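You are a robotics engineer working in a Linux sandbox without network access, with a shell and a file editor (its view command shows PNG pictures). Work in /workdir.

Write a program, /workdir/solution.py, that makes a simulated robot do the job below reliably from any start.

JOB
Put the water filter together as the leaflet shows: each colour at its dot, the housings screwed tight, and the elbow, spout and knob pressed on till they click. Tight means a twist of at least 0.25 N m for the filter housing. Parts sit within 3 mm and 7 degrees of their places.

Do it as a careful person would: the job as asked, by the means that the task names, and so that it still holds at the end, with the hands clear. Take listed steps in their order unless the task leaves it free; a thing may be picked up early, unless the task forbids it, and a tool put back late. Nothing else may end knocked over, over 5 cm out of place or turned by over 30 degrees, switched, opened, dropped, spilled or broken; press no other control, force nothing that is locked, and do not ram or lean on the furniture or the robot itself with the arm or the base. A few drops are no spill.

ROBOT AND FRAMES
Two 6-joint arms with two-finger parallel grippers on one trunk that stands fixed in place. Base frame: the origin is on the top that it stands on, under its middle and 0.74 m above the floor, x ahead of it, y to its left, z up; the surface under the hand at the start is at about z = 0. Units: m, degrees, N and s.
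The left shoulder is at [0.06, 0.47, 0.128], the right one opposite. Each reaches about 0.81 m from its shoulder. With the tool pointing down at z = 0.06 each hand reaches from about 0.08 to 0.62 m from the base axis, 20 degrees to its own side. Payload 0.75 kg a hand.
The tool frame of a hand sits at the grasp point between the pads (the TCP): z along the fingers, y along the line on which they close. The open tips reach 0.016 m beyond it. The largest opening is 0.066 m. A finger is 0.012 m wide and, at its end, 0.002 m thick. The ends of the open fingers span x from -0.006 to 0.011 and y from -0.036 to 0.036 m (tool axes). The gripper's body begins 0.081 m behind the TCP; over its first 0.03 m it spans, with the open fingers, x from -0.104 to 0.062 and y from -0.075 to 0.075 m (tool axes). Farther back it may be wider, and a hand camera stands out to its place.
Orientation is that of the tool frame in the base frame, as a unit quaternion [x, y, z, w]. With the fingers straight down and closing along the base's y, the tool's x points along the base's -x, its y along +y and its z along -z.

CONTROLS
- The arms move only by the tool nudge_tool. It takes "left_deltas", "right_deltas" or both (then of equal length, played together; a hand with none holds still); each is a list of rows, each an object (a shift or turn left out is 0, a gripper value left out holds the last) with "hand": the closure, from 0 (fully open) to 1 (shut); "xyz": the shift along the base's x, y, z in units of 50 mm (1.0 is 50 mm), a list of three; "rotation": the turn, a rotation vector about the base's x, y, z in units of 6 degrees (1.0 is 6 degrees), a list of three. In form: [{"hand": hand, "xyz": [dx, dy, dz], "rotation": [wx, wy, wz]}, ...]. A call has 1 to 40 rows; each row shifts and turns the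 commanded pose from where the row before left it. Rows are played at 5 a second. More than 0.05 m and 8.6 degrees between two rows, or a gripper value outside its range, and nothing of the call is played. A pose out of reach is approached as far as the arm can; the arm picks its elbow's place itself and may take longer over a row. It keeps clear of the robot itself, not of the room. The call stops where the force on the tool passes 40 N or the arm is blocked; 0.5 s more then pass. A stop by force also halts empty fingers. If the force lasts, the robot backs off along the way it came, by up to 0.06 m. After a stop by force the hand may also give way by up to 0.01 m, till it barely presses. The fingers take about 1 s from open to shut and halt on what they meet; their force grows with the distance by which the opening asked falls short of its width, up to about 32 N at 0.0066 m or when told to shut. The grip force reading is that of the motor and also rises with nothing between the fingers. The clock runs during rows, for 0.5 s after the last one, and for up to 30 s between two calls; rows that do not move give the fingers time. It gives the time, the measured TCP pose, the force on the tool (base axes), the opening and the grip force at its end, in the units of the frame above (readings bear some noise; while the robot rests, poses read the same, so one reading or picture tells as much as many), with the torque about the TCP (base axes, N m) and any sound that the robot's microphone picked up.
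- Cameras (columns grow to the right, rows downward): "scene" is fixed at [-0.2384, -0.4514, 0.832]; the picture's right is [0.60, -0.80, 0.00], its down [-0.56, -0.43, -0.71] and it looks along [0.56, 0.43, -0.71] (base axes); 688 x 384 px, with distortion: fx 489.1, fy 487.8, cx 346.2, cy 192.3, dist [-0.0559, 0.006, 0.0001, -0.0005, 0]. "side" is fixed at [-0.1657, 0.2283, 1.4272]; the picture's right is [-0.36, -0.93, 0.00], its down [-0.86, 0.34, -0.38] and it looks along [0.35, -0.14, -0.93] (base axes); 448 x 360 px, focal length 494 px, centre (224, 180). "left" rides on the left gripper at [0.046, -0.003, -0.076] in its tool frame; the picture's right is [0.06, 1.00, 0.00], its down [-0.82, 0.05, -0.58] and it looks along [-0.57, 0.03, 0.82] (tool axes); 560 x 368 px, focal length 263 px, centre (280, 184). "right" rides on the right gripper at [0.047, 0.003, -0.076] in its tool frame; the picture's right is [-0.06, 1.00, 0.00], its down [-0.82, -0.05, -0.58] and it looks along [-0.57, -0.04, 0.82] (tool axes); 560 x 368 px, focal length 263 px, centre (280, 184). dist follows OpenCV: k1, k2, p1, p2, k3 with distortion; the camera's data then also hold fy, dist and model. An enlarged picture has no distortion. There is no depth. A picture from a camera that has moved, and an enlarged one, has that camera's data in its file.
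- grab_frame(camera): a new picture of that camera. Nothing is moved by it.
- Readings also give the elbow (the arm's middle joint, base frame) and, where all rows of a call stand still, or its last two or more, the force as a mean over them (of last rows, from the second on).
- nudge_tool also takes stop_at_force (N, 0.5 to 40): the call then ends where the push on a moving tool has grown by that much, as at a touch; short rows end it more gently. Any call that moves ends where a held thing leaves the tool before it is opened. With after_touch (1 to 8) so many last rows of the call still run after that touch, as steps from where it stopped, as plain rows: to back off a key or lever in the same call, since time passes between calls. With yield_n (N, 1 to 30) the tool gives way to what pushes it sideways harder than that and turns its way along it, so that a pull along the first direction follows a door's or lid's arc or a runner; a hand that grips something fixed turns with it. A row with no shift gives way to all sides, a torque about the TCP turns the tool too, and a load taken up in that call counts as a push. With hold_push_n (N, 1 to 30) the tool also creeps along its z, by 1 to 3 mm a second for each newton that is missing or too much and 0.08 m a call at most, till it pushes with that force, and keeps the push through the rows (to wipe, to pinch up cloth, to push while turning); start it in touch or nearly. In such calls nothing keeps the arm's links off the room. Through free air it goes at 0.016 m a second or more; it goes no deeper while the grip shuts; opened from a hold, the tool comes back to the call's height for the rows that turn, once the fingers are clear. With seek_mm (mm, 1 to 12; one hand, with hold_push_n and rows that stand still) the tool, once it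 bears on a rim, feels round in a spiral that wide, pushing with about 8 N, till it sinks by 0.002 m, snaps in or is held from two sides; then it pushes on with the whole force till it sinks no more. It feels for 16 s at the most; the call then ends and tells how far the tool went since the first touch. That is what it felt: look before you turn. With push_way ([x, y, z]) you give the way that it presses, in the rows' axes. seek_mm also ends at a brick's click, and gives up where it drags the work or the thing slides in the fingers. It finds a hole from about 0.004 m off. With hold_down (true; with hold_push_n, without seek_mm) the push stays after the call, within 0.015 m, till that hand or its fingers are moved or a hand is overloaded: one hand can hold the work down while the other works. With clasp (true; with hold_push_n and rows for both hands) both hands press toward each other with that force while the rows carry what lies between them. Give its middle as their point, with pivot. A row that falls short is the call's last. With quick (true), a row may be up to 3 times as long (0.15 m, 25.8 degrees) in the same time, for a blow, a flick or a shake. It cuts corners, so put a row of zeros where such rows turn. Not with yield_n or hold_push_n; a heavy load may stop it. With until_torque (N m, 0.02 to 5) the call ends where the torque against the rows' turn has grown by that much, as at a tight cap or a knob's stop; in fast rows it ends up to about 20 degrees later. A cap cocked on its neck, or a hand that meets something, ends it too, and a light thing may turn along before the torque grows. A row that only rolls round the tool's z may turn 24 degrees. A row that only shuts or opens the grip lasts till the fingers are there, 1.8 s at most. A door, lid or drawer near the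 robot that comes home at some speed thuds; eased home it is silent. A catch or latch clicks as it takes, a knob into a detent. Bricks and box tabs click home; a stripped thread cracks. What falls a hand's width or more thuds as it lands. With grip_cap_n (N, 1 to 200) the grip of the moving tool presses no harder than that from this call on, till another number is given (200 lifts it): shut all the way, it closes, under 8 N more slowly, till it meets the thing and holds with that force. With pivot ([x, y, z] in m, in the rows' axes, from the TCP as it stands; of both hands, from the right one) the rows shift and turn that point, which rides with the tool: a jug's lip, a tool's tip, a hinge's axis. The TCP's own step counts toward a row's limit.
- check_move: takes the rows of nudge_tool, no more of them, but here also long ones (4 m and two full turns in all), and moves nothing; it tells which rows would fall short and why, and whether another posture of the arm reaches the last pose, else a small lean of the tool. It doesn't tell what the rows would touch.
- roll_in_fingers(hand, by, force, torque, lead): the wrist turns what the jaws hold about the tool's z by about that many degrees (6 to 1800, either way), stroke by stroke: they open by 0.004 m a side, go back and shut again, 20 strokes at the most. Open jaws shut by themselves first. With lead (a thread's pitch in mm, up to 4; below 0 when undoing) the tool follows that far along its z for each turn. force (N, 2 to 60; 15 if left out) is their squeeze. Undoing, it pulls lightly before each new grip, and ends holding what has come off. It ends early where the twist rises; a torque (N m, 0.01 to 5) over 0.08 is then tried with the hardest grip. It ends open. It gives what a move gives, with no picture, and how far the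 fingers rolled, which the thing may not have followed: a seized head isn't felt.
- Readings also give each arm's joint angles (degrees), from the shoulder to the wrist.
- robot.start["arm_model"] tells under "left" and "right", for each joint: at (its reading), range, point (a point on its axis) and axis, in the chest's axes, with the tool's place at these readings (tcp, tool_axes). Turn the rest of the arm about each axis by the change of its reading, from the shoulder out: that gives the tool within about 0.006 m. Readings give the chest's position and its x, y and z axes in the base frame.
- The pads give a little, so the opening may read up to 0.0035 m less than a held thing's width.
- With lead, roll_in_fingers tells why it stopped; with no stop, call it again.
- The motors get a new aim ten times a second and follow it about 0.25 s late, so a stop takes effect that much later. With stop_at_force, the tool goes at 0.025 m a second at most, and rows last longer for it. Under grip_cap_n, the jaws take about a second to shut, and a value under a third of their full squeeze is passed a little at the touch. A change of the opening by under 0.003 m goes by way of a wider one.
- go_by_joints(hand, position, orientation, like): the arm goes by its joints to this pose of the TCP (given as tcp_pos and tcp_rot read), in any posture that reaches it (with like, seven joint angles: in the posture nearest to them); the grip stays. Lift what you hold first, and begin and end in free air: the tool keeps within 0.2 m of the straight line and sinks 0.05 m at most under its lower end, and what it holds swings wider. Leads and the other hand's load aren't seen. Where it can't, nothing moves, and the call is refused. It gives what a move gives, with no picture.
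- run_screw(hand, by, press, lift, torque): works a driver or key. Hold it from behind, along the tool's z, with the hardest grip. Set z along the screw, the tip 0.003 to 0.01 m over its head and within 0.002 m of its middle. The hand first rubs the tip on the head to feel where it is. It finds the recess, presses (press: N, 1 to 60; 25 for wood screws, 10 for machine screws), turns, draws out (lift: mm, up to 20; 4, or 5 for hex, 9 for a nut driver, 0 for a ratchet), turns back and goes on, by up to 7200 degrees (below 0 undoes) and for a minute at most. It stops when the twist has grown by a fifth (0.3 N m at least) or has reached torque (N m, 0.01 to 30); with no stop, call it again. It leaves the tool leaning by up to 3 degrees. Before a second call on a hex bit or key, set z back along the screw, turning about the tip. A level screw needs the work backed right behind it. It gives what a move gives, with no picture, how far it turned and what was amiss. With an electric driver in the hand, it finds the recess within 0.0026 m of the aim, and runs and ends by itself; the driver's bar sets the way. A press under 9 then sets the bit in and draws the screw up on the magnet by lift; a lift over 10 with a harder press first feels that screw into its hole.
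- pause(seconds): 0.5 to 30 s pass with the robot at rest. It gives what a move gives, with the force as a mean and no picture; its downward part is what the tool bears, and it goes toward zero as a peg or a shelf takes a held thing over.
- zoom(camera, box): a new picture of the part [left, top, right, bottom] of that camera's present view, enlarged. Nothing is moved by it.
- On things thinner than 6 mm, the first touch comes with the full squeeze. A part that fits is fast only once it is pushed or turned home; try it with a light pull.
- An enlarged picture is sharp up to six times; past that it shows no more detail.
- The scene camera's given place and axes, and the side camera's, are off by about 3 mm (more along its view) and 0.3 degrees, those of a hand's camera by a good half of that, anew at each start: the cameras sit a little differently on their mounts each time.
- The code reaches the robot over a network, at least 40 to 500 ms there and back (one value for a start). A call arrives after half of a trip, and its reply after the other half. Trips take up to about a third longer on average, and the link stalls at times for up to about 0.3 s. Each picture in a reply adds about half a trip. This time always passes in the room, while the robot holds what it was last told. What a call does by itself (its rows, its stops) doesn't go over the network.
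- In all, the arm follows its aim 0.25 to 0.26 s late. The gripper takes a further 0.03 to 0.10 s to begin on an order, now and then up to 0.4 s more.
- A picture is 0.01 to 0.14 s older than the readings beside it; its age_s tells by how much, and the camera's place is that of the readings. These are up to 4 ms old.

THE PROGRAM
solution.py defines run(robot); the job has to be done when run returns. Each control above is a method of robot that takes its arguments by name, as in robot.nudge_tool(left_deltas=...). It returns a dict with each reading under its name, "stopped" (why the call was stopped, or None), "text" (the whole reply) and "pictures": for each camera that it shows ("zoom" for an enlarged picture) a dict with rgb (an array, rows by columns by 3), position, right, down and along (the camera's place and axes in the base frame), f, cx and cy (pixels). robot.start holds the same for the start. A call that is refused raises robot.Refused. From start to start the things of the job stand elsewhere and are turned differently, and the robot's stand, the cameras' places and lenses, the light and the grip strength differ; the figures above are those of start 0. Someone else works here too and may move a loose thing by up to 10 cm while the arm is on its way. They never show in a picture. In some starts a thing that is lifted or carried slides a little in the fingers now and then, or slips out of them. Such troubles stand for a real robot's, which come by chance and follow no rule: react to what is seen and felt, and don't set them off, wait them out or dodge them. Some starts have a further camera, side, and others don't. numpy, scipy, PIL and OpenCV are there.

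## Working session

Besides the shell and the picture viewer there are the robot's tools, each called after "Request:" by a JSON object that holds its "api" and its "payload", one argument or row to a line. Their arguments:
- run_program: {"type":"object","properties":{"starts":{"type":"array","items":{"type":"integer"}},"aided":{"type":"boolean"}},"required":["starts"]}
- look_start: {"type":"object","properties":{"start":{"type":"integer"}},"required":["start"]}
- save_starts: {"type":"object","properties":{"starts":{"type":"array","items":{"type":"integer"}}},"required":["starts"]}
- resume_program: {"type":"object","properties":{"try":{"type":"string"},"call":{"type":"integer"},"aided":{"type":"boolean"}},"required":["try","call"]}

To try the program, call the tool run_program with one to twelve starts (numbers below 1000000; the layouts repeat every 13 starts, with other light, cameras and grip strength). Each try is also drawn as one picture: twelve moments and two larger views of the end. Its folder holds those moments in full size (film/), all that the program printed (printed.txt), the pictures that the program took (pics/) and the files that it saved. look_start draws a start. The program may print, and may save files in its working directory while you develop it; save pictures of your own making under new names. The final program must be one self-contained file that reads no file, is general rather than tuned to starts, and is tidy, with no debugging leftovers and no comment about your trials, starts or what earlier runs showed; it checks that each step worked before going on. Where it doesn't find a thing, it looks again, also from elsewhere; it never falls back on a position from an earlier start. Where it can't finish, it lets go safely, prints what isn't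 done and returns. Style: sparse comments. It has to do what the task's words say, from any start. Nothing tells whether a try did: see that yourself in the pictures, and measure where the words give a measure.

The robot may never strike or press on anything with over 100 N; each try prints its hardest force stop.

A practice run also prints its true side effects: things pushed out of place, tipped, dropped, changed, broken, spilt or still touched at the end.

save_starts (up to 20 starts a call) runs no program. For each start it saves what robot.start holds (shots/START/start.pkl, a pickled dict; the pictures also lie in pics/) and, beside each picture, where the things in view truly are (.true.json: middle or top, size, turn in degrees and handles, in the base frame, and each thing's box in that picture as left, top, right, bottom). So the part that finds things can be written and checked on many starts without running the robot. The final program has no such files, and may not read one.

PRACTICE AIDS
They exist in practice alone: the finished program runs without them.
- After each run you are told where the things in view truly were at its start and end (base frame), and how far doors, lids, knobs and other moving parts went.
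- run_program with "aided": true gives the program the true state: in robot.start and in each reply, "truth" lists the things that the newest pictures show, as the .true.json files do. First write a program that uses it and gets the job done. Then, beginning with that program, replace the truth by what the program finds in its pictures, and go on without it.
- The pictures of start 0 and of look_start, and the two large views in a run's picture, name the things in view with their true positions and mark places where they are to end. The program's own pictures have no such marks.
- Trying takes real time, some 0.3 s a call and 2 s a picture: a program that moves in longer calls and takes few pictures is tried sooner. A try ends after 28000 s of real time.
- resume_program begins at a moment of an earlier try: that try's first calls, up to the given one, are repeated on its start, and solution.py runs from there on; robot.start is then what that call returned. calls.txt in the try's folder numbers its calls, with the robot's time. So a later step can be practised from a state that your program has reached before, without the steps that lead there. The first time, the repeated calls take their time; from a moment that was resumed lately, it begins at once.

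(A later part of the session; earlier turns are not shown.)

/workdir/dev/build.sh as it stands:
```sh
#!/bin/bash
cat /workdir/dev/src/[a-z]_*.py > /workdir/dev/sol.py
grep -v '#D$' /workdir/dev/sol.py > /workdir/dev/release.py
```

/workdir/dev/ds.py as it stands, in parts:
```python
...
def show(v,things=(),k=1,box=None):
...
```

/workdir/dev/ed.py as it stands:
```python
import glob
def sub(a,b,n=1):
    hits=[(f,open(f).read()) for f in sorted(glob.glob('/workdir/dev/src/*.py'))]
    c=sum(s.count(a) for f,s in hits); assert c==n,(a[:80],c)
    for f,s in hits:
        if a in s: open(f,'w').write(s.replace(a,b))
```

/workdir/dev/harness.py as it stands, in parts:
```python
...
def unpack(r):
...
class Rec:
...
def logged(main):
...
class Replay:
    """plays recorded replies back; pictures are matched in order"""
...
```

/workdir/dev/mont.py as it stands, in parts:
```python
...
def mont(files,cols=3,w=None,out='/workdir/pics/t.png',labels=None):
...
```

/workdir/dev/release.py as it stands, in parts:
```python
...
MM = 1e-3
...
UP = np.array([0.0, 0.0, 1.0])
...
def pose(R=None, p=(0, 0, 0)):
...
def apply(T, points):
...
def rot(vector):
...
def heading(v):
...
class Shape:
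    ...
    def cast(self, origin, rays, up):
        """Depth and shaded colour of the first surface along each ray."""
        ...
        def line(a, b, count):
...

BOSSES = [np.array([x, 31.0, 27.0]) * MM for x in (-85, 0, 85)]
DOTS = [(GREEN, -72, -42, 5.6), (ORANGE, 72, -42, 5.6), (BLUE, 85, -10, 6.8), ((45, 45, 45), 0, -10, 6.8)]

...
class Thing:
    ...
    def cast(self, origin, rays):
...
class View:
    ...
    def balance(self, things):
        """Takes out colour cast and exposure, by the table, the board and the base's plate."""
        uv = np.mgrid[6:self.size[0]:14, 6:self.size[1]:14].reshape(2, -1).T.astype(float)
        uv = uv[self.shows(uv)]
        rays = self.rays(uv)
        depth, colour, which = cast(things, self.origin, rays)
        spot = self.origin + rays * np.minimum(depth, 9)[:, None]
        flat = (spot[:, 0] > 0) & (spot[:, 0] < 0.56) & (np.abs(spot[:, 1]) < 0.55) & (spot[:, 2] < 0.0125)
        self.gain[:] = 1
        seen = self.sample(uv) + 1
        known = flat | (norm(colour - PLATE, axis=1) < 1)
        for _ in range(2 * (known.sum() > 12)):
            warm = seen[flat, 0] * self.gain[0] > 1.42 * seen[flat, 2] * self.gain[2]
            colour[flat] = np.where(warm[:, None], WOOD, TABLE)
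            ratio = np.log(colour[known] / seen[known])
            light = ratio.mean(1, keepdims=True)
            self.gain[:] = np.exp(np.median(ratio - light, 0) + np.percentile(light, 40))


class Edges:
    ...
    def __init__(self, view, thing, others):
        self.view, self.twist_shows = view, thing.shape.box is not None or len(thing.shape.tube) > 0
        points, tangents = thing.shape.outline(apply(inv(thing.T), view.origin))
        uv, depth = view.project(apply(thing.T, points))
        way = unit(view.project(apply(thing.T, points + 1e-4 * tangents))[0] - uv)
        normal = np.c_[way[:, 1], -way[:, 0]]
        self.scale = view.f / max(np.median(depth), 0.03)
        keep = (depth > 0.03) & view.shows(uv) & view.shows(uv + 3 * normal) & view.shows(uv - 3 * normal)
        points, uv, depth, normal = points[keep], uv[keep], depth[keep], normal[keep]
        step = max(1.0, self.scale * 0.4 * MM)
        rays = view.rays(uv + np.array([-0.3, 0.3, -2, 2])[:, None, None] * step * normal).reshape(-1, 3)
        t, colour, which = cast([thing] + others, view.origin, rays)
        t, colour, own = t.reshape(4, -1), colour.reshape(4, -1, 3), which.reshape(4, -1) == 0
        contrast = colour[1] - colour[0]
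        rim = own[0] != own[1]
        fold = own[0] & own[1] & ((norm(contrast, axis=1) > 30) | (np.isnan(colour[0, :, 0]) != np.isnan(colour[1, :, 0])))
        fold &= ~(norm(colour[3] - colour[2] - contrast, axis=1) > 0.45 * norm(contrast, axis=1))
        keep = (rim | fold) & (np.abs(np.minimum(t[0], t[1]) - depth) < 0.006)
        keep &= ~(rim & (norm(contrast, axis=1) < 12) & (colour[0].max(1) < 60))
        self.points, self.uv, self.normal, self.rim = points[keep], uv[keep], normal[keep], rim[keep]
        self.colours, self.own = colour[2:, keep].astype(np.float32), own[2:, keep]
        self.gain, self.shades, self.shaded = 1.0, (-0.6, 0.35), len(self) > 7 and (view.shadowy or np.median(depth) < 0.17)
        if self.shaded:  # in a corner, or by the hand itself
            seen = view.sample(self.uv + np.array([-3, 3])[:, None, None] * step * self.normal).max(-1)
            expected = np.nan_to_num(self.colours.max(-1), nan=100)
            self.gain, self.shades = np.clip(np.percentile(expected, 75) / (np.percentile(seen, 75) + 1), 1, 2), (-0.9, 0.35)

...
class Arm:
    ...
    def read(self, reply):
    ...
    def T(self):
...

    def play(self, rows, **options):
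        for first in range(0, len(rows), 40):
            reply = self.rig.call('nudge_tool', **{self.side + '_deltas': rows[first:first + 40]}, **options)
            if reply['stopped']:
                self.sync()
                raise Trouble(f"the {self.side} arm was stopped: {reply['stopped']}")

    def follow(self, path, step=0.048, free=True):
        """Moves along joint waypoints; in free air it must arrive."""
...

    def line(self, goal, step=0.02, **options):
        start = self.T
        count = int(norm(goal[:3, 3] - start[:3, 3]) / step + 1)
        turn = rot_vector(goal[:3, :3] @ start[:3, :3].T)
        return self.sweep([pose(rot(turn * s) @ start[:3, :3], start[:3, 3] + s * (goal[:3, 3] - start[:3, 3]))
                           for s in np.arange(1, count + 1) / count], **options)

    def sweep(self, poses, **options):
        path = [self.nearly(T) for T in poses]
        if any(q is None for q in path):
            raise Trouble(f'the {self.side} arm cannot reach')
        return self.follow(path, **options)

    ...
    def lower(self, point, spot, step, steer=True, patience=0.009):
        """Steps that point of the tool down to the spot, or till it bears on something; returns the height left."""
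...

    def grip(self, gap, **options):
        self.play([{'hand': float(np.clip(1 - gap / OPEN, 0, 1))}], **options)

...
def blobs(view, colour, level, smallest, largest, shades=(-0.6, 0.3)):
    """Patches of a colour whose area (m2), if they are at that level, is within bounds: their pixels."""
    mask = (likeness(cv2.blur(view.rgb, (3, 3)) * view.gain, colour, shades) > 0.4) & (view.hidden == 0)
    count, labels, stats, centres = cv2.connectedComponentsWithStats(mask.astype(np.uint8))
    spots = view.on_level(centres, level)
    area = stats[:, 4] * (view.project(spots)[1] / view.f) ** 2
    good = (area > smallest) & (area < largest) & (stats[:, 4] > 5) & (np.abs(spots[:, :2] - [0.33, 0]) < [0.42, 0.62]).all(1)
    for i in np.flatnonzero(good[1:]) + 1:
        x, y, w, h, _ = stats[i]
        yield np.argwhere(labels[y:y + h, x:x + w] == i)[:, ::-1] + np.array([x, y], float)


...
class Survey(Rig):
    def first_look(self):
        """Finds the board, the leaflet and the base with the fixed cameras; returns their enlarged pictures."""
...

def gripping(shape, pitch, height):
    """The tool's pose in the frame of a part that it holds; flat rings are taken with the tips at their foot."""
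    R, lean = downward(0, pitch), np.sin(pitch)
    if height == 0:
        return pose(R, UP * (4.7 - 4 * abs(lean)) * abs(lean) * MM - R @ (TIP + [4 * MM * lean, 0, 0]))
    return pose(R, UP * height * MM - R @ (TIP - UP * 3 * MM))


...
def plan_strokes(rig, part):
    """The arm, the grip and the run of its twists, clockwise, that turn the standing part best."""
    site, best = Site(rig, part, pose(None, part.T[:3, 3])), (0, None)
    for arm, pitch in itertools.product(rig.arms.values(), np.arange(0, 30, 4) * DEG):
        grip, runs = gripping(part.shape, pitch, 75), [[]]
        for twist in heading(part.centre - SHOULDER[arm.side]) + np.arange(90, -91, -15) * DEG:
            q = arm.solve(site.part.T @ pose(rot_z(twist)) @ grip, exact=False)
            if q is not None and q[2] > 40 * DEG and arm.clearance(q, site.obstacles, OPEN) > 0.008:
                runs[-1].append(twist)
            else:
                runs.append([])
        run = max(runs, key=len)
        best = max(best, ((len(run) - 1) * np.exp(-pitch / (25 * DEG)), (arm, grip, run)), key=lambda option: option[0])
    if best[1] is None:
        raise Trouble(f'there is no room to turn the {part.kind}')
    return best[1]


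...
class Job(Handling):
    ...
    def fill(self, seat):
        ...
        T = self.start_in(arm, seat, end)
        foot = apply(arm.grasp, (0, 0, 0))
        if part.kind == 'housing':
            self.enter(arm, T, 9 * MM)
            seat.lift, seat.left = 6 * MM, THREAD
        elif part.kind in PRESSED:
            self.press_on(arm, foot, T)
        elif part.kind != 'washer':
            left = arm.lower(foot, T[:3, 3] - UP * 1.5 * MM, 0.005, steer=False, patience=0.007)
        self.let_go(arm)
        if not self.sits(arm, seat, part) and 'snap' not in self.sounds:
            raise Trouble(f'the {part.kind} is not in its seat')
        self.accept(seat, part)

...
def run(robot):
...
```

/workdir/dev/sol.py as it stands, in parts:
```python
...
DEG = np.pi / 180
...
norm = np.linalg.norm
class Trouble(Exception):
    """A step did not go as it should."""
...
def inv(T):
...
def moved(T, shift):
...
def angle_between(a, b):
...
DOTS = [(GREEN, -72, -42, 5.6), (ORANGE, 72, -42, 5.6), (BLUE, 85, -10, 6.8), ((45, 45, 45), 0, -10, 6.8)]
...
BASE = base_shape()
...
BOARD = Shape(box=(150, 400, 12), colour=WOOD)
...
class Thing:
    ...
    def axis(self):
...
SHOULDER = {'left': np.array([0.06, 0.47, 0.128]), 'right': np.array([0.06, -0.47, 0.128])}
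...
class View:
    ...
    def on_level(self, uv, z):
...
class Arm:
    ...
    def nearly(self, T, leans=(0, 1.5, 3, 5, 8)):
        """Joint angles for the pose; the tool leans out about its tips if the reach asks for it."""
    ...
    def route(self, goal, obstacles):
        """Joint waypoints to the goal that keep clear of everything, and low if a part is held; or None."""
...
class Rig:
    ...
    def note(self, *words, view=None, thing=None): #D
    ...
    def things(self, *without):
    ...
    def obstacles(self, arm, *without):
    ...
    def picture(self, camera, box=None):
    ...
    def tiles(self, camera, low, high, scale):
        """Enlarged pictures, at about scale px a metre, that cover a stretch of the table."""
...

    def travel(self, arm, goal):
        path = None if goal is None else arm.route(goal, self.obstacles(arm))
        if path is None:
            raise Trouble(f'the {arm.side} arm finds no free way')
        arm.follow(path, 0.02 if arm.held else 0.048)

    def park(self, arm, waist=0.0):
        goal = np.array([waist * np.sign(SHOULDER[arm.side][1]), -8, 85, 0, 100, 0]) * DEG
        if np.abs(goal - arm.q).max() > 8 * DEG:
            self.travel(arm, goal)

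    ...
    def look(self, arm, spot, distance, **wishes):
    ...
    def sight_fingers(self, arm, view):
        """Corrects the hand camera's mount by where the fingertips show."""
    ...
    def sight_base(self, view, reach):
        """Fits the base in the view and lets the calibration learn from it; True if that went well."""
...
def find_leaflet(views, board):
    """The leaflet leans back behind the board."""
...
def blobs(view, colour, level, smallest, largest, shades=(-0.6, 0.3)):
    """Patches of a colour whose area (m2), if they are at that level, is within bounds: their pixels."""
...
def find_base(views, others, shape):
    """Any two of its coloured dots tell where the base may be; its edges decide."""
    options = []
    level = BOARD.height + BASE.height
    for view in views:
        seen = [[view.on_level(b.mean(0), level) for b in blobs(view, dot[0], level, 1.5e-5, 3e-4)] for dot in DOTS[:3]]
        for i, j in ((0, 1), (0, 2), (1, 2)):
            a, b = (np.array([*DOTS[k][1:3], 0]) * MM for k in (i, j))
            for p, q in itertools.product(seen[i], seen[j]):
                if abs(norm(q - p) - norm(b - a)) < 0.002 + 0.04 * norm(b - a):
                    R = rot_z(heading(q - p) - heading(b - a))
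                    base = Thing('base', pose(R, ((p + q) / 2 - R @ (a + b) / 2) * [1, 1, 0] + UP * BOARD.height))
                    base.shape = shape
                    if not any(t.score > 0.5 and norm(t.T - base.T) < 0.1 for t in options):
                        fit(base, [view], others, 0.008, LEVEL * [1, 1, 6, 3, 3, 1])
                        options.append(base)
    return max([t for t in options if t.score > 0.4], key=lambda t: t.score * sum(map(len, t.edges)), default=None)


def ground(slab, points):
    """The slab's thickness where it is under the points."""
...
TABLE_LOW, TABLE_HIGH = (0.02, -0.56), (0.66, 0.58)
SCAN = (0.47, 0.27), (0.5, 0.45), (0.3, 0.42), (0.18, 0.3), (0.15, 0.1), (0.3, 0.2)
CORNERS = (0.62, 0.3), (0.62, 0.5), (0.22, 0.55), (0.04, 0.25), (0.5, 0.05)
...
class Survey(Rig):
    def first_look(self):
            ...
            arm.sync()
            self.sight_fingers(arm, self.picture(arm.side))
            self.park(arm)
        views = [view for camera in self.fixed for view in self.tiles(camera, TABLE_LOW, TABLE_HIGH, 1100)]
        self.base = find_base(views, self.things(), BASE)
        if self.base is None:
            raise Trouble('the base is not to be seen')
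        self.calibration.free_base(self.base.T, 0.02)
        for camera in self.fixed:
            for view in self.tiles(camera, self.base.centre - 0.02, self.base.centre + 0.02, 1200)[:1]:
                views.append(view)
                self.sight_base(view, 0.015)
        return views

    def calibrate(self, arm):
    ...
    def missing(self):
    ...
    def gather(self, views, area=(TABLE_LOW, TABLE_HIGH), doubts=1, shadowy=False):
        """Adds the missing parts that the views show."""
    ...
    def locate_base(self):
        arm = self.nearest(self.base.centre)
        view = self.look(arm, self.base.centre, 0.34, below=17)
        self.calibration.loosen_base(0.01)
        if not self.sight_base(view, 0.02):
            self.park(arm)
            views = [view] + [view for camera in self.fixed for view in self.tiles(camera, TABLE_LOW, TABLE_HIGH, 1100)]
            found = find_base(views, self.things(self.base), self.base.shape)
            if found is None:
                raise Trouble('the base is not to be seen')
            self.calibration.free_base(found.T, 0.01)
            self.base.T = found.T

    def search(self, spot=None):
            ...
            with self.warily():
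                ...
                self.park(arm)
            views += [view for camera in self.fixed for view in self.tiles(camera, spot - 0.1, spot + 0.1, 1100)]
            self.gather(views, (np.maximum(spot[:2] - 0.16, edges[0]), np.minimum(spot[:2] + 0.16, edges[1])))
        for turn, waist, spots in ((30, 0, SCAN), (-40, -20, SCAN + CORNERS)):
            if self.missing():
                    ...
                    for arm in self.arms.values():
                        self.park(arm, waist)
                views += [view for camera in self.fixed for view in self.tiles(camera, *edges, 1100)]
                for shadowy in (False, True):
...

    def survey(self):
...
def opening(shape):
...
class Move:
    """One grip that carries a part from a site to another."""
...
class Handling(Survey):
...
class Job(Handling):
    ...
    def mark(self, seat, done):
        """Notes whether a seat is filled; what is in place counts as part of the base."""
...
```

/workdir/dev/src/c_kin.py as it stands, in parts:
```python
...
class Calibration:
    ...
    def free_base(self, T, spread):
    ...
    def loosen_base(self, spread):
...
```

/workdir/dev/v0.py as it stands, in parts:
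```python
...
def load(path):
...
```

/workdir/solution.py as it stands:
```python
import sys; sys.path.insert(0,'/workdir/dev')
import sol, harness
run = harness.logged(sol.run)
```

```bash
cd /workdir/dev; sed -n 80,86p src/a_geom.py; cat > e.py <<'EOF'
from ed import sub
import re
s=open('/workdir/dev/src/a_geom.py').read()
s2=re.sub(r'def wrap\(angle\):\n.*\n\n\n','',s); assert s2!=s; open('/workdir/dev/src/a_geom.py','w').write(s2)
sub("BOSSES = [np.array([x, 31.0, 27.0]) * MM for x in (-85, 0, 85)]\n","")
sub("self.points, self.uv, self.normal, self.rim = points[keep], uv[keep], normal[keep], rim[keep]","self.points, self.uv, self.normal = points[keep], uv[keep], normal[keep]")
sub("count, labels, stats, centres = cv2","_, labels, stats, centres = cv2")
sub("def gripping(shape, pitch, height):","def gripping(pitch, height):")
sub("gripping(shape, pitch, height)\n","gripping(pitch, height)\n")
sub("gripping(part.shape, pitch, 75)","gripping(pitch, 75)")
sub("depth, colour, which = cast(things, self.origin, rays)\n        spot","depth, colour, _ = cast(things, self.origin, rays)\n        spot")
sub("def grip(self, gap, **options):","def grip(self, gap):")
sub("0, 1))}], **options)","0, 1))}])")
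sub("def play(self, rows, **options):","def play(self, rows):")
sub("rows[first:first + 40]}, **options)","rows[first:first + 40]})")
sub("def line(self, goal, step=0.02, **options):","def line(self, goal, step=0.02):")
sub('''        return self.sweep([pose(rot(turn * s) @ start[:3, :3], start[:3, 3] + s * (goal[:3, 3] - start[:3, 3]))
                           for s in np.arange(1, count + 1) / count], **options)
''','''        self.sweep([pose(rot(turn * s) @ start[:3, :3], start[:3, 3] + s * (goal[:3, 3] - start[:3, 3]))
                    for s in np.arange(1, count + 1) / count])
''')
sub("def sweep(self, poses, **options):","def sweep(self, poses, free=True):")
sub("        return self.follow(path, **options)","        self.follow(path, free=free)")
sub('''            left = arm.lower(foot, T[:3, 3] - UP * 1.5 * MM, 0.005, steer=False, patience=0.007)
            self.note('down', left * 1e3 - 1.5, arm.force) #D
''','''            arm.lower(foot, T[:3, 3] - UP * 1.5 * MM, 0.005, steer=False, patience=0.007)
            self.note('down', (apply(arm.T, foot) - T[:3, 3])[2] * 1e3, arm.force) #D
''')
EOF
python e.py; ./build.sh; grep -n "\.line(.*free\|\.line(.*=" release.py; cat > t33.py <<'EOF'
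# first look without the side camera
import sys,os,harness,sol,pickle,glob,io,contextlib,numpy as np
os.makedirs('/tmp/replay',exist_ok=True); os.chdir('/tmp/replay')
for d in sorted(glob.glob('/workdir/runs/039_*')):
    R=[]
    with open(d+'/rec.pkl','rb') as f:
        for _ in range(60): R.append(pickle.load(f))
    res=[]
    for side in (1,0):
        rp=harness.Replay.__new__(harness.Replay); rp.R=[r for r in R if side or r[1].get('camera')!='side']; rp.start=harness.unpack(R[0][2]); rp.i=0
        if not side: del rp.start['pictures']['side']
        j=sol.Job(harness.Rec(rp))
        try:
            with contextlib.redirect_stdout(io.StringIO()): j.first_look()
            res.append(np.array([np.r_[t.T[:2,3]*1e3,sol.heading(t.T[:3,1])/sol.DEG,t.score*100] for t in (j.board,j.leaflet,j.base)]))
        except sol.Trouble as e: res.append(np.full((3,4),np.nan)); print(e)
    print(d[-2:],*[f'{n} {(b-a)[:3].round(1)} {a[3]:.0f}/{b[3]:.0f}' for n,a,b in zip(('board','leaf','base'),*res)])
EOF
time python t33.py
```

```text
def wrap(angle):
    return (angle + np.pi) % (2 * np.pi) - np.pi


def tipped(azimuth, tilt):
26 board [-0.2  0.2 -0. ] 36/42 leaf [  6.  122.9   1.2] 51/60 base [0.6 2.8 0. ] 74/74
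27 board [-4.1 -0.3 -0.4] 30/43 leaf [ -1.2 -38.1  -0. ] 62/56 base [ 2.8  0.2 -0.3] 69/69
28 board [ 0.3 -7.1 -0.1] 32/45 leaf [  11.5 -100.1   -1.8] 49/49 base [ 4.5 -2.7 -0.2] 65/71
29 board [-2.9 -0.3 -0.8] 34/26 leaf [ 3.5  0.1 -0.6] 65/70 base [ 0.1 -0.8  0.2] 59/59
30 board [ -0.5 -10.4  -0.4] 26/38 leaf [ 0.8 -3.8  1.9] 67/65 base [ 4.2 -0.1 -0.2] 77/77
31 board [ 0.5 -0.2  0.4] 46/55 leaf [2.1 3.  0.5] 55/71 base [ 2.1  0.7 -0. ] 77/77
32 board [ 0.1  2.7 -0.1] 36/45 leaf [ 0.3 17.5 -0.5] 54/55 base [0.8 1.3 0.1] 73/73
33 board [-12.1  -0.6   2. ] 20/23 leaf [-20.5 -13.3   1. ] 50/46 base [-5.5  2.1  0.2] 75/75
34 board [ 0.4 -2.1 -0.1] 37/42 leaf [3.4 1.  0.9] 65/61 base [ 3.3 -0.1 -0.1] 76/76
35 board [-0.3  3.2  0. ] 25/27 leaf [1.6 3.  2.3] 50/56 base [ 1.9  1.  -0. ] 70/70
the base is not to be seen
36 board [nan nan nan] 26/nan leaf [nan nan nan] 62/nan base [nan nan nan] 61/nan
37 board [ 7.4 -0.5 -0.8] 20/33 leaf [4.5 0.6 1.2] 54/54 base [ 4.4 -0.1  0.3] 74/74
real	0m55.521s
user	0m50.742s
sys	0m4.295s
```

```bash
cd /workdir/dev; cat > t23.py <<'EOF'
from ds import *
import harness
for d in sorted(glob.glob('/workdir/runs/03[79]_*')):
    f=sorted(glob.glob(d+'/ck/*.ck'),key=lambda f:int(f.split('/c')[-1][:-3]))[0]
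    rig,n=pickle.load(open(f,'rb')); L=inv(rig.board.T)@rig.leaflet.T
    print(d[-2:],int(d[-2:])%13,(rig.board.T[:2,3]*1e3).round(),round(heading(rig.board.T[:3,0])/DEG,1),(L[:3,3]*1e3).round(),round(heading(L[:3,1])/DEG-90,1),(rig.leaflet.T[:2,3]*1e3).round(),round(rig.leaflet.score,2),end=' | ' if int(d[-2:])%2 else '\n')
import os; os.chdir('/tmp/replay')
R=[]
with open('/workdir/runs/039_start36/rec.pkl','rb') as f:
    for _ in range(60): R.append(pickle.load(f))
rp=harness.Replay.__new__(harness.Replay); rp.R=[r for r in R if r[1].get('camera')!='side']; rp.start=harness.unpack(R[0][2]); rp.i=0; del rp.start['pictures']['side']
import sol
def fb(views,others,shape):
    ims=[]
    for v in views:
        print([len(list(blobs(v,dot[0],.039,1.5e-5,3e-4))) for dot in DOTS[:3]],v.gain); im=show(v); im[v.hidden>0]//=2; ims.append(im)
    mont(ims,3,520); raise SystemExit
sol.find_base=fb
Job(harness.Rec(rp)).first_look()
EOF
python t23.py
```

```text
13 0 [368.  20.] 0.3 [255. -31. 129.] 1.8 [623. -10.] 0.54 | 14 1 [368.  16.] -0.2 [239.  -6. 129.] 0.4 [607.   9.] 0.45
16 3 [363.  19.] -0.0 [254. -36. 130.] -1.2 [618. -17.] 0.41
17 4 [317.  15.] -0.5 [251. -11. 130.] 1.1 [569.   3.] 0.54 | 18 5 [365.  15.] -0.4 [253.  -8. 128.] 0.0 [617.   5.] 0.55
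19 6 [314.  14.] 0.0 [262.  33. 130.] -1.1 [576.  47.] 0.6 | 20 7 [364.  19.] -0.2 [263.  -0. 131.] 0.3 [627.  18.] 0.73
21 8 [361.  15.] 0.2 [260.  -8. 129.] -0.8 [620.   7.] 0.53 | 22 9 [365.  18.] 0.5 [253.  -3. 130.] -0.5 [618.  16.] 0.67
23 10 [364.  16.] -0.3 [248.   3. 129.] 0.3 [612.  18.] 0.55 | 24 11 [361.  17.] -0.2 [239.  30. 129.] -0.8 [600.  47.] 0.48
25 12 [316.  17.] 0.4 [257.  13. 129.] -0.1 [572.  31.] 0.65 | 26 0 [367.  19.] 0.1 [257. -32. 129.] 0.3 [625. -13.] 0.51
27 1 [368.  16.] -0.2 [261.  -4. 129.] 0.2 [629.  10.] 0.62 | 28 2 [315.  14.] -0.2 [270.  15. 129.] -0.5 [585.  28.] 0.49
29 3 [363.  18.] -0.1 [262. -26. 131.] -1.4 [625.  -9.] 0.65 | 30 4 [319.  15.] -0.4 [251. -15. 130.] 1.1 [570.  -2.] 0.67
31 5 [365.  14.] -0.6 [260.  -7. 131.] 1.0 [625.   5.] 0.55 | 32 6 [316.  17.] 0.2 [258.  35. 130.] -1.0 [574.  53.] 0.54
33 7 [363.  17.] -0.2 [254.   0. 130.] -0.8 [618.  16.] 0.5 | 34 8 [361.  16.] 0.2 [256. -11. 130.] -0.3 [618.   6.] 0.65
35 9 [365.  17.] 0.2 [256.  -1. 129.] -0.7 [621.  17.] 0.5 | 36 10 [365.  15.] -0.6 [259.   8. 129.] 1.3 [625.  21.] 0.62
37 11 [365.  15.] 0.0 [258.  30. 130.] -2.3 [623.  45.] 0.54 | [2, 0, 0] [0.832 0.831 0.797]
[2, 0, 0] [0.832 0.831 0.797]
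[0, 0, 0] [0.832 0.831 0.797]
[0, 0, 0] [0.832 0.831 0.797]
[2, 0, 2] [0.832 0.831 0.797]
[2, 0, 3] [0.832 0.831 0.797]
[0, 0, 2] [0.832 0.831 0.797]
[0, 0, 0] [0.832 0.831 0.797]
[0, 0, 2] [0.832 0.831 0.797]
[0, 0, 3] [0.832 0.831 0.797]
[0, 0, 2] [0.832 0.831 0.797]
[0, 0, 0] [0.832 0.831 0.797]
```

View /workdir/pics/t.png

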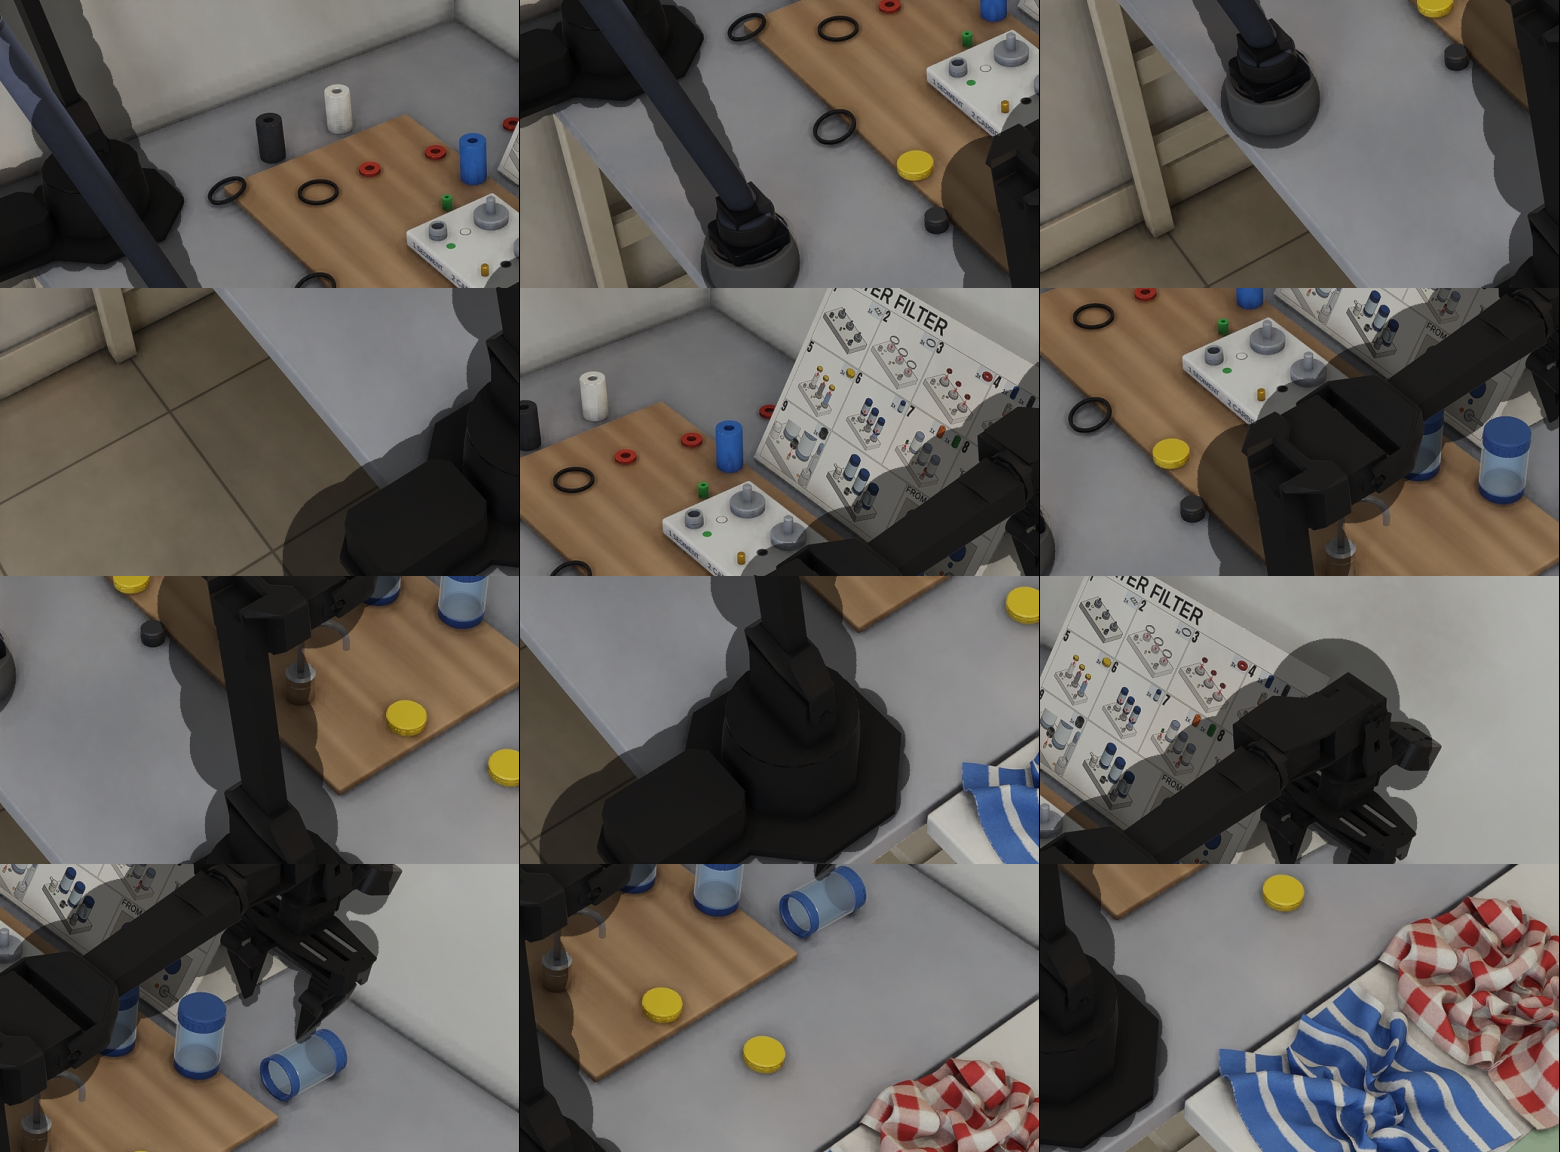

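```bash
cd /workdir/dev; cat > e.py <<'EOF'
from ed import sub
sub('''    """Any two of its coloured dots tell where the base may be; its edges decide."""
    options = []
    level = BOARD.height + BASE.height
    for view in views:
        seen = [[view.on_level(b.mean(0), level) for b in blobs(view, dot[0], level, 1.5e-5, 3e-4)] for dot in DOTS[:3]]
        for i, j in ((0, 1), (0, 2), (1, 2)):
''','''    """Any two of its coloured dots tell where the base may be; its edges decide."""
    options = []
    level = BOARD.height + BASE.height
    for view in views:
        seen = [[view.on_level(b.mean(0), level) for b in blobs(view, dot[0], level, 1.5e-5, 3e-4)] for dot in DOTS]
        for i, j in itertools.combinations(range(len(DOTS)), 2):
''')
sub('''    def park(self, arm, waist=0.0):
        goal = np.array([waist * np.sign(SHOULDER[arm.side][1]), -8, 85, 0, 100, 0]) * DEG
''','''    def park(self, arm, waist=0.0, lean=0.0):
        goal = np.array([waist * np.sign(SHOULDER[arm.side][1]), lean - 8, 85 - lean, 0, 100, 0]) * DEG
''')
sub('''            self.sight_fingers(arm, self.picture(arm.side))
            self.park(arm)
        views = [view for camera in self.fixed for view in self.tiles(camera, TABLE_LOW, TABLE_HIGH, 1100)]
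        self.base = find_base(views, self.things(), BASE)
        if self.base is None:
            raise Trouble('the base is not to be seen')
        self.calibration.free_base(self.base.T, 0.02)
''','''            self.sight_fingers(arm, self.picture(arm.side))
        self.base, tiles = self.seek_base(BASE)
        self.leaflet = find_leaflet(views + tiles, self.board)
        self.calibration.free_base(self.base.T, 0.02)
''')
sub('''                views.append(view)
                self.sight_base(view, 0.015)
        return views
''','''                tiles.append(view)
                self.sight_base(view, 0.015)
        return tiles

    def seek_base(self, shape):
        """The base as the fixed cameras show it, and their pictures; the arms may have to move out of their way."""
        views = []
        for waist, lean in ((0, 0), (0, 28), (-35, 15)):
            for arm in self.arms.values():
                self.park(arm, waist, lean)
            views += self.overview(TABLE_LOW, TABLE_HIGH)
            base = find_base(views, self.things(self.base), shape)
            if base is not None:
                return base, views
        raise Trouble('the base is not to be seen')
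''')
sub('''        view = self.look(arm, self.base.centre, 0.34, below=17)
        self.calibration.loosen_base(0.01)
        if not self.sight_base(view, 0.02):
            self.park(arm)
            views = [view] + [view for camera in self.fixed for view in self.tiles(camera, TABLE_LOW, TABLE_HIGH, 1100)]
            found = find_base(views, self.things(self.base), self.base.shape)
            if found is None:
                raise Trouble('the base is not to be seen')
            self.calibration.free_base(found.T, 0.01)
''','''        view, shape = self.look(arm, self.base.centre, 0.34, below=17), self.base.shape
        self.calibration.loosen_base(0.01)
        if not self.sight_base(view, 0.02):
            found = find_base([view], self.things(self.base), shape) or self.seek_base(shape)[0]
            self.calibration.free_base(found.T, 0.01)
''')
sub("views += [view for camera in self.fixed for view in self.tiles(camera, spot - 0.1, spot + 0.1, 1100)]","views += self.overview(spot - 0.1, spot + 0.1)")
sub("views += [view for camera in self.fixed for view in self.tiles(camera, *edges, 1100)]","views += self.overview(*edges)")
sub("                        self.park(arm, waist)\n","                        self.park(arm, -lean, lean)\n")
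sub("for turn, waist, spots in ((30, 0, SCAN), (-40, -20, SCAN + CORNERS)):","for turn, lean, spots in ((30, 0, SCAN), (-40, 20, SCAN + CORNERS)):")
sub('''    def travel(self, arm, goal):''','''    def overview(self, low, high):
        return [view for camera in self.fixed for view in self.tiles(camera, low, high, 1100)]

    def travel(self, arm, goal):''')
EOF
python e.py; ./build.sh; time python t33.py
```

```text
26 board [-0.2  0.2 -0. ] 36/42 leaf [0.1 9.3 0.1] 40/53 base [0.6 2.8 0. ] 74/74
27 board [-4.1 -0.3 -0.4] 30/43 leaf [-3.9 -2.9 -0.3] 52/72 base [ 2.8  0.2 -0.3] 69/69
28 board [ 0.3 -7.1 -0.1] 32/45 leaf [-1.4 -1.1 -0. ] 44/44 base [ 4.9 -2.5 -0.2] 69/74
29 board [-2.9 -0.3 -0.8] 34/26 leaf [4.4 0.1 0.2] 46/64 base [ 0.1 -0.8  0.2] 59/59
30 board [ -0.5 -10.4  -0.4] 26/38 leaf [5.4 2.9 0.6] 49/57 base [ 4.2 -0.1 -0.2] 77/77
31 board [ 0.5 -0.2  0.4] 46/55 leaf [5.8 4.9 1.6] 43/53 base [ 2.1  0.7 -0. ] 79/79
32 board [ 0.1  2.7 -0.1] 36/45 leaf [5.6 5.  2.3] 37/44 base [0.8 1.3 0.1] 76/76
33 board [-12.1  -0.6   2. ] 20/23 leaf [-20.3 -13.6   0.5] 32/34 base [-5.5  2.1  0.2] 75/75
34 board [ 0.4 -2.1 -0.1] 37/42 leaf [6.4 3.5 1.5] 53/50 base [ 3.3 -0.1 -0.1] 77/77
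35 board [-0.3  3.2  0. ] 25/27 leaf [ 7.8  2.8 -0.1] 46/56 base [ 1.9  1.  -0. ] 70/70
36 board [ 0.3 -0.3  0.2] 26/39 leaf [ 3.1  3.2 -0.1] 41/53 base [ 3.8 -2.8 -0.2] 79/79
37 board [ 7.4 -0.5 -0.8] 20/33 leaf [  11.9 -114.7    1.6] 38/43 base [ 4.4 -0.1  0.3] 74/74
real	1m57.864s
user	1m51.171s
sys	0m5.997s
```

```bash
cd /workdir/dev; cat > e.py <<'EOF'
from ed import sub
sub('''        self.base, tiles = self.seek_base(BASE)
        self.leaflet = find_leaflet(views + tiles, self.board)
''','''        self.base, views = self.seek_base(BASE)
''')
sub('''                tiles.append(view)
                self.sight_base(view, 0.015)
        return tiles
''','''                views.append(view)
                self.sight_base(view, 0.015)
        return views
''')
sub('''LEVEL, doubt=0.002)
        self.gather(views)
''','''LEVEL, doubt=0.002)
        self.leaflet = find_leaflet(views + list(self.fixed.values()), self.board)
        self.gather(views)
''')
EOF
python e.py; ./build.sh; cat > t34.py <<'EOF'
# whole survey without the side camera
import sys,os,harness,sol,pickle,glob,io,contextlib,time,numpy as np
os.makedirs('/tmp/replay',exist_ok=True); os.chdir('/tmp/replay')
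for s in sys.argv[1:]:
    d=glob.glob(f'/workdir/runs/039_start{s}')[0]; R=[]
    with open(d+'/rec.pkl','rb') as f:
        for _ in range(130): R.append(pickle.load(f))
    ref,n=pickle.load(open(sorted(glob.glob(d+'/ck/*.ck'),key=lambda f:int(f.split('/c')[-1][:-3]))[0],'rb'))
    rp=harness.Replay.__new__(harness.Replay); rp.R=[r for r in R if r[1].get('camera')!='side']; rp.start=harness.unpack(R[0][2]); rp.i=0
    del rp.start['pictures']['side']
    j=sol.Job(harness.Rec(rp)); j.search=lambda:None; t0=time.time()
    for a in j.arms.values(): a.follow=lambda path,*k,a=a,**kw: a.play([{}])
    with contextlib.redirect_stdout(io.StringIO()): j.survey()
    f=lambda t:np.r_[t.T[:2,3]*1e3,sol.heading(t.T[:3,1])/sol.DEG]
    out=[]
    for t in j.parts:
        c=min([u for u in ref.parts if u.kind==t.kind],key=lambda u:sol.norm(u.centre-t.centre)); e=sol.norm(c.centre-t.centre)*1e3; a=sol.angle_between(c.axis,t.axis)/sol.DEG
        if e>6 or min(a,180-a)>8 or (a>90 and not t.shape.two_ended): out.append(f'{t.kind}:{t.score:.2f}/{c.score:.2f} e{e:.0f} a{a:.0f}')
    print(s,round(time.time()-t0),'s board',(f(j.board)-f(ref.board)).round(1),'leaf',(f(j.leaflet)-f(ref.leaflet)).round(1),'missing',j.missing(),*out,flush=True)
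EOF
(python t34.py 26 28 30 32 34 36 > /tmp/a.txt 2>&1 & python t34.py 37 33 27 29 31 35 > /tmp/b.txt 2>&1; wait); cat /tmp/a.txt /tmp/b.txt | cut -c1-250
```

```text
26 33 s board [ 0.  -0.3  0. ] leaf [-10.1   8.    1.3] missing {} seal:0.64/0.49 e134 a0
28 25 s board [-0.  -2.  -0.1] leaf [-13.2  -6.9  -0.6] missing {} seal:0.52/0.51 e237 a0
30 23 s board [ 0.3 -2.7 -0.1] leaf [ 1.8 -1.7  1.3] missing {} seal:0.68/0.65 e166 a25
32 28 s board [ 0.3  0.2 -0. ] leaf [-5.9  2.5 -0.3] missing {} seal:0.66/0.85 e171 a0
34 29 s board [-0.1 -0.3 -0. ] leaf [-5.5  1.6 -0.4] missing {} seal:0.73/0.74 e148 a0
36 24 s board [ 0.  -0.4 -0.1] leaf [-10.5  -9.   -1.1] missing {} seal:0.45/0.71 e126 a18
37 23 s board [0.5 0.1 0. ] leaf [-4.7  0.1  0.1] missing {} seal:0.68/0.75 e110 a15
33 24 s board [-5.3 -1.1 -0.1] leaf [2.9 0.1 1. ] missing {'check valve': 1} washer:0.30/0.45 e5 a94 seal:0.69/0.71 e297 a23
27 23 s board [-2.5 -0.2 -0.2] leaf [-0.   3.3 -0.1] missing {} seal:0.75/0.80 e98 a0
29 26 s board [-0.3  0.7 -0.1] leaf [-2.6 -4.8  0. ] missing {} seal:0.62/0.72 e106 a17
31 22 s board [ 0.2 -0.2 -0.1] leaf [ -1.1 -10.3  -1.3] missing {} seal:0.74/0.80 e147 a0
35 28 s board [-0.9  0.1  0.1] leaf [-6.7  0.5  1.1] missing {'housing': 1, 'check valve': 1} seal:0.52/0.64 e259 a0 knob:0.55/0.48 e0 a65
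```

```bash
cd /workdir; cp dev/release.py solution.py; python -c "import solution"; grep -c "note(\|#D\|progress" solution.py; rm -rf __pycache__
```

```text
0
```

Request:
{"api": "run_program", "payload": {
  "starts": [38,39]
}}

```text
start 38: the program ran to its end; ended at 1688 s after 1218 calls; force stops 0; side effects: none; picture: runs/040_start38/film.png
truly, at the start (base frame, m): filter base middle [0.372, -0.05, 0.043], turned 85.0 degrees; housing seal middle [0.474, 0.294, 0.011], turned 110.0 degrees; cartridge washer middle [0.386, 0.126, 0.015], turned -127.0 degrees; sediment cartridge middle [0.436, 0.372, 0.043], turned -6.0 degrees; cartridge cap middle [0.191, -0.209, 0.018], turned -18.0 degrees; housing seal middle [0.241, 0.343, 0.015], turned -161.0 degrees; cartridge washer middle [0.026, 0.204, 0.003], turned -48.0 degrees; carbon cartridge middle [0.28, 0.439, 0.031], turned 15.0 degrees; cartridge cap middle [0.301, -0.312, 0.018], turned -116.0 degrees; housing seal middle [0.275, 0.154, 0.015], turned 53.0 degrees; cartridge washer middle [0.185, 0.459, 0.003], turned 145.0 degrees; mineral cartridge middle [0.137, 0.029, 0.031], turned 111.0 degrees; cartridge cap middle [0.336, -0.399, 0.013], turned -7.0 degrees; flow limiter middle [0.141, 0.227, 0.009], turned 173.0 degrees; check valve middle [0.141, 0.115, 0.009], turned 123.0 degrees; filter housing middle [0.525, -0.238, 0.027], turned 94.0 degrees
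truly, at the end (base frame, m): filter base middle [0.374, -0.049, 0.043], turned 85.0 degrees; housing seal middle [0.352, 0.038, 0.04], turned 46.0 degrees; cartridge washer middle [0.336, -0.131, 0.054], turned 174.0 degrees; sediment cartridge middle [0.336, -0.131, 0.088], turned -11.0 degrees; cartridge cap middle [0.336, -0.131, 0.118], turned -23.0 degrees; housing seal middle [0.344, -0.047, 0.04], turned -166.0 degrees; cartridge washer middle [0.344, -0.046, 0.054], turned -8.0 degrees; carbon cartridge middle [0.344, -0.046, 0.088], turned -27.0 degrees; cartridge cap middle [0.344, -0.046, 0.118], turned -46.0 degrees; housing seal middle [0.336, -0.131, 0.04], turned 20.0 degrees; cartridge washer middle [0.352, 0.038, 0.054], turned 81.0 degrees; mineral cartridge middle [0.352, 0.039, 0.088], turned 77.0 degrees; cartridge cap middle [0.352, 0.039, 0.118], turned 118.0 degrees; filter housing middle [0.352, 0.038, 0.087], turned -144.0 degrees; filter housing middle [0.344, -0.046, 0.087], turned -145.0 degrees; filter housing middle [0.336, -0.131, 0.087], turned -122.0 degrees
Trouble: the spout is not in the fingers.
The filter is put together.

start 39: the program ran to its end; ended at 2063 s after 1249 calls; force stops 0; side effects: none; picture: runs/040_start39/film.png
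truly, at the start (base frame, m): filter base middle [0.405, 0.015, 0.043], turned -90.0 degrees; housing seal middle [0.377, 0.299, 0.015], turned 159.0 degrees; cartridge washer middle [0.335, 0.467, 0.003], turned 40.0 degrees; sediment cartridge middle [0.512, 0.298, 0.043], turned -130.0 degrees; cartridge cap middle [0.211, 0.018, 0.016], turned 12.0 degrees; housing seal middle [0.292, 0.196, 0.015], turned -166.0 degrees; cartridge washer middle [0.525, 0.459, 0.003], turned -66.0 degrees; carbon cartridge middle [0.176, 0.379, 0.031], turned 154.0 degrees; cartridge cap middle [0.288, -0.26, 0.018], turned -107.0 degrees; housing seal middle [0.192, 0.489, 0.003], turned -14.0 degrees; cartridge washer middle [0.211, 0.216, 0.012], turned -1.0 degrees; mineral cartridge middle [0.419, 0.209, 0.043], turned 82.0 degrees; cartridge cap middle [0.432, -0.336, 0.018], turned -39.0 degrees; flow limiter middle [0.441, -0.141, 0.021], turned 100.0 degrees; check valve middle [0.312, -0.049, 0.021], turned -138.0 degrees; filter housing middle [0.367, -0.219, 0.057], turned 108.0 degrees
truly, at the end (base frame, m): filter base middle [0.407, 0.014, 0.043], turned -90.0 degrees; housing seal middle [0.438, 0.098, 0.04], turned 145.0 degrees; cartridge washer middle [0.437, 0.013, 0.054], turned -8.0 degrees; sediment cartridge middle [0.438, 0.099, 0.088], turned -160.0 degrees; cartridge cap middle [0.438, 0.098, 0.118], turned -107.0 degrees; housing seal middle [0.438, 0.014, 0.04], turned -172.0 degrees; cartridge washer middle [0.438, 0.098, 0.054], turned -109.0 degrees; carbon cartridge middle [0.437, 0.013, 0.088], turned -26.0 degrees; cartridge cap middle [0.437, -0.072, 0.118], turned -19.0 degrees; housing seal middle [0.437, -0.072, 0.04], turned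 145.0 degrees; cartridge washer middle [0.437, -0.071, 0.054], turned 89.0 degrees; mineral cartridge middle [0.437, -0.071, 0.088], turned 96.0 degrees; cartridge cap middle [0.437, 0.013, 0.118], turned -45.0 degrees; flow limiter middle [0.365, 0.114, 0.054], turned 145.0 degrees; check valve middle [0.363, -0.086, 0.054], turned -124.0 degrees; filter housing middle [0.438, 0.099, 0.087], turned 145.0 degrees
Trouble: the seal is not in its seat.
Trouble: the elbow is not where it was.
The filter is put together.
```

```bash
cd /workdir/runs; for d in 040_start38 040_start39 039_start26 039_start36; do ls -l --time-style=full-iso $d | awk '{print $7,$9}' | cut -c1-8,19- | sort | tr '\n' ' '; echo; done; ls 040_start38/pics | head -3;  ls 040_start38/pics | wc -l; cd /workdir/dev; python mont.py 2 688 ../runs/040_start38/film/11_*.png ../runs/040_start39/film/11_*.png
```

```text
  00:00:00 calls.txt 00:00:00 film.png 10:34:39 solution.py 11:40:35 pics 11:40:47 printed.txt 11:41:48 film 
  00:00:00 calls.txt 00:00:00 film.png 10:34:39 solution.py 11:52:14 pics 11:52:41 printed.txt 11:54:43 film 
  00:00:00 calls.txt 00:00:00 film.png 08:55:57 solution.py 10:21:47 ck 10:21:47 fits 10:21:47 notes.pkl 10:21:47 pics 10:22:04 out.txt 10:22:04 printed.txt 10:22:04 rec.pkl 10:23:32 film 
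  00:00:00 calls.txt 00:00:00 film.png 08:55:59 solution.py 10:08:08 fits 10:08:08 notes.pkl 10:08:08 pics 10:08:09 ck 10:08:26 out.txt 10:08:26 printed.txt 10:08:26 rec.pkl 10:09:55 film 
000_left.json
000_left.png
000_right.json
732
```

View /workdir/pics/t.png

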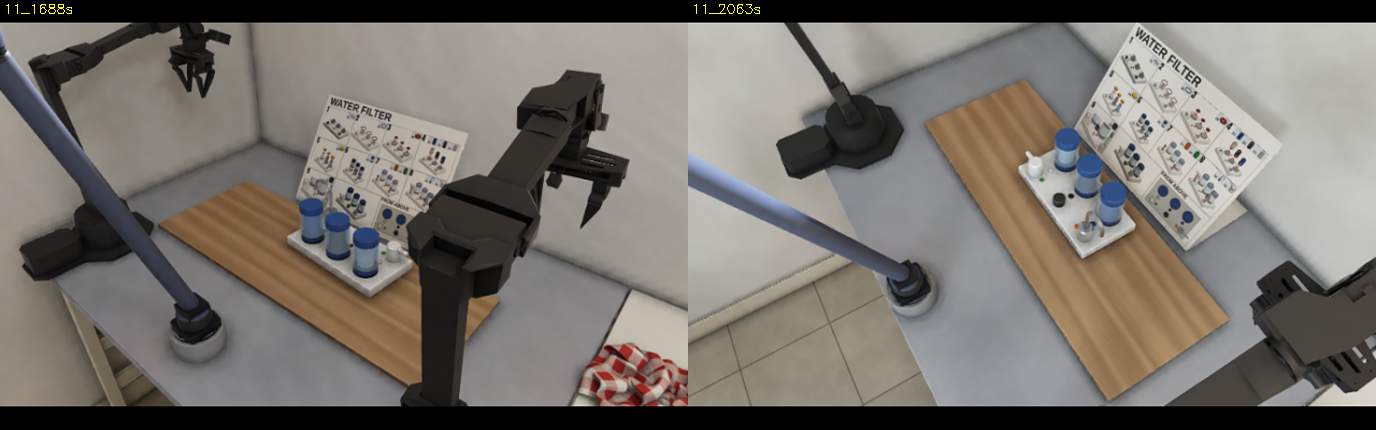

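```bash
cd /workdir/dev; cp release.py /workdir/release_040.py; cat > stress.py <<'EOF'
import sys, os, time; sys.path.insert(0,'/workdir/dev')
import sol, harness
import numpy as np
DROPS={40:['housing'],41:['spout'],42:['sediment cartridge'],43:['knob'],44:['elbow'],45:['carbon cartridge'],46:['check valve'],
       47:['cap'],48:['washer'],49:['housing'],50:['seal','flow limiter'],51:['mineral cartridge','spout']}
def main(robot):
    s=int(os.getcwd().split('start')[-1].split('_')[0]); drops=list(DROPS.get(s,[])); t0=time.time()
    robot.start=dict(robot.start); robot.start['pictures']={k:v for k,v in robot.start['pictures'].items() if k!='side'}
    bring,plan,check,call=sol.Handling.bring,sol.plan,sol.Job.check_seat,sol.Rig.call
    state={'shove':s in(43,47),'alarm':s==40}
    def bring2(self,arm,T,rise):
        if arm.held.kind in drops and sol.ground(self.base,T[:3,3]):
            drops.remove(arm.held.kind)
            path=arm.route(arm.nearly(sol.moved(T@sol.inv(arm.grasp),sol.UP*(rise+arm.held.shape.slide))),self.obstacles(arm))
            arm.follow(path[:max(1,int(len(path)*(.55+.1*(s%4))))],0.02); self.note('TESTDROP',arm.held.kind,arm.held.centre*1e3)
            try: arm.grip(sol.opening(arm.held.shape)); arm.grip(0)
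            except sol.Trouble: pass
            raise sol.Trouble('test drop')
        return bring(self,arm,T,rise)
    def plan2(rig,part,seat,rise):
        if state['shove'] and part.kind=='housing' and abs(part.axis[2])<.3: return sol.Move()
        return plan(rig,part,seat,rise)
    shove=sol.Handling.shove
    def shove2(self,part): state['shove']=False; return shove(self,part)
    def check2(self,seat):
        if state['alarm'] and seat.done and seat.kind=='cap':
            state['alarm']=False; self.note('TESTALARM'); self.mark(seat,False); return False
        return check(self,seat)
    def call2(self,name,**k):
        if time.time()-t0>6200: raise RuntimeError('wall cap')
        return call(self,name,**k)
    sol.Handling.bring,sol.plan,sol.Handling.shove,sol.Job.check_seat,sol.Rig.call=bring2,plan2,shove2,check2,call2
    return sol.run(robot)
run = harness.logged(main)
EOF
mkdir -p /tmp/x_start43 && cd /tmp/x_start43 && cat > /tmp/tt.py <<'EOF'
import sys; sys.path.insert(0,'/workdir/dev')
import stress,harness
rp=harness.Replay('039_start30'); rp.R=[r for r in rp.R[:140] if r[1].get('camera')!='side']
try: stress.run(rp)
except SystemExit: pass
EOF
python /tmp/tt.py; grep -v "trim\|low\|ASTRAY" out.txt | tail -5 | cut -c1-200; cp /workdir/dev/stress.py /workdir/solution.py
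```

```text
None cpu 23
538@122 TROUBLE the left arm falls short [258.7,441.,48.7,66.] [378.5,-469.1,286.,66.1]
ck c538
Trouble: the left arm falls short.
548@122 TROUBLE the left arm falls short [258.7,441.,48.7,66.] [378.5,-469.1,286.,66.1]
ck c548
```

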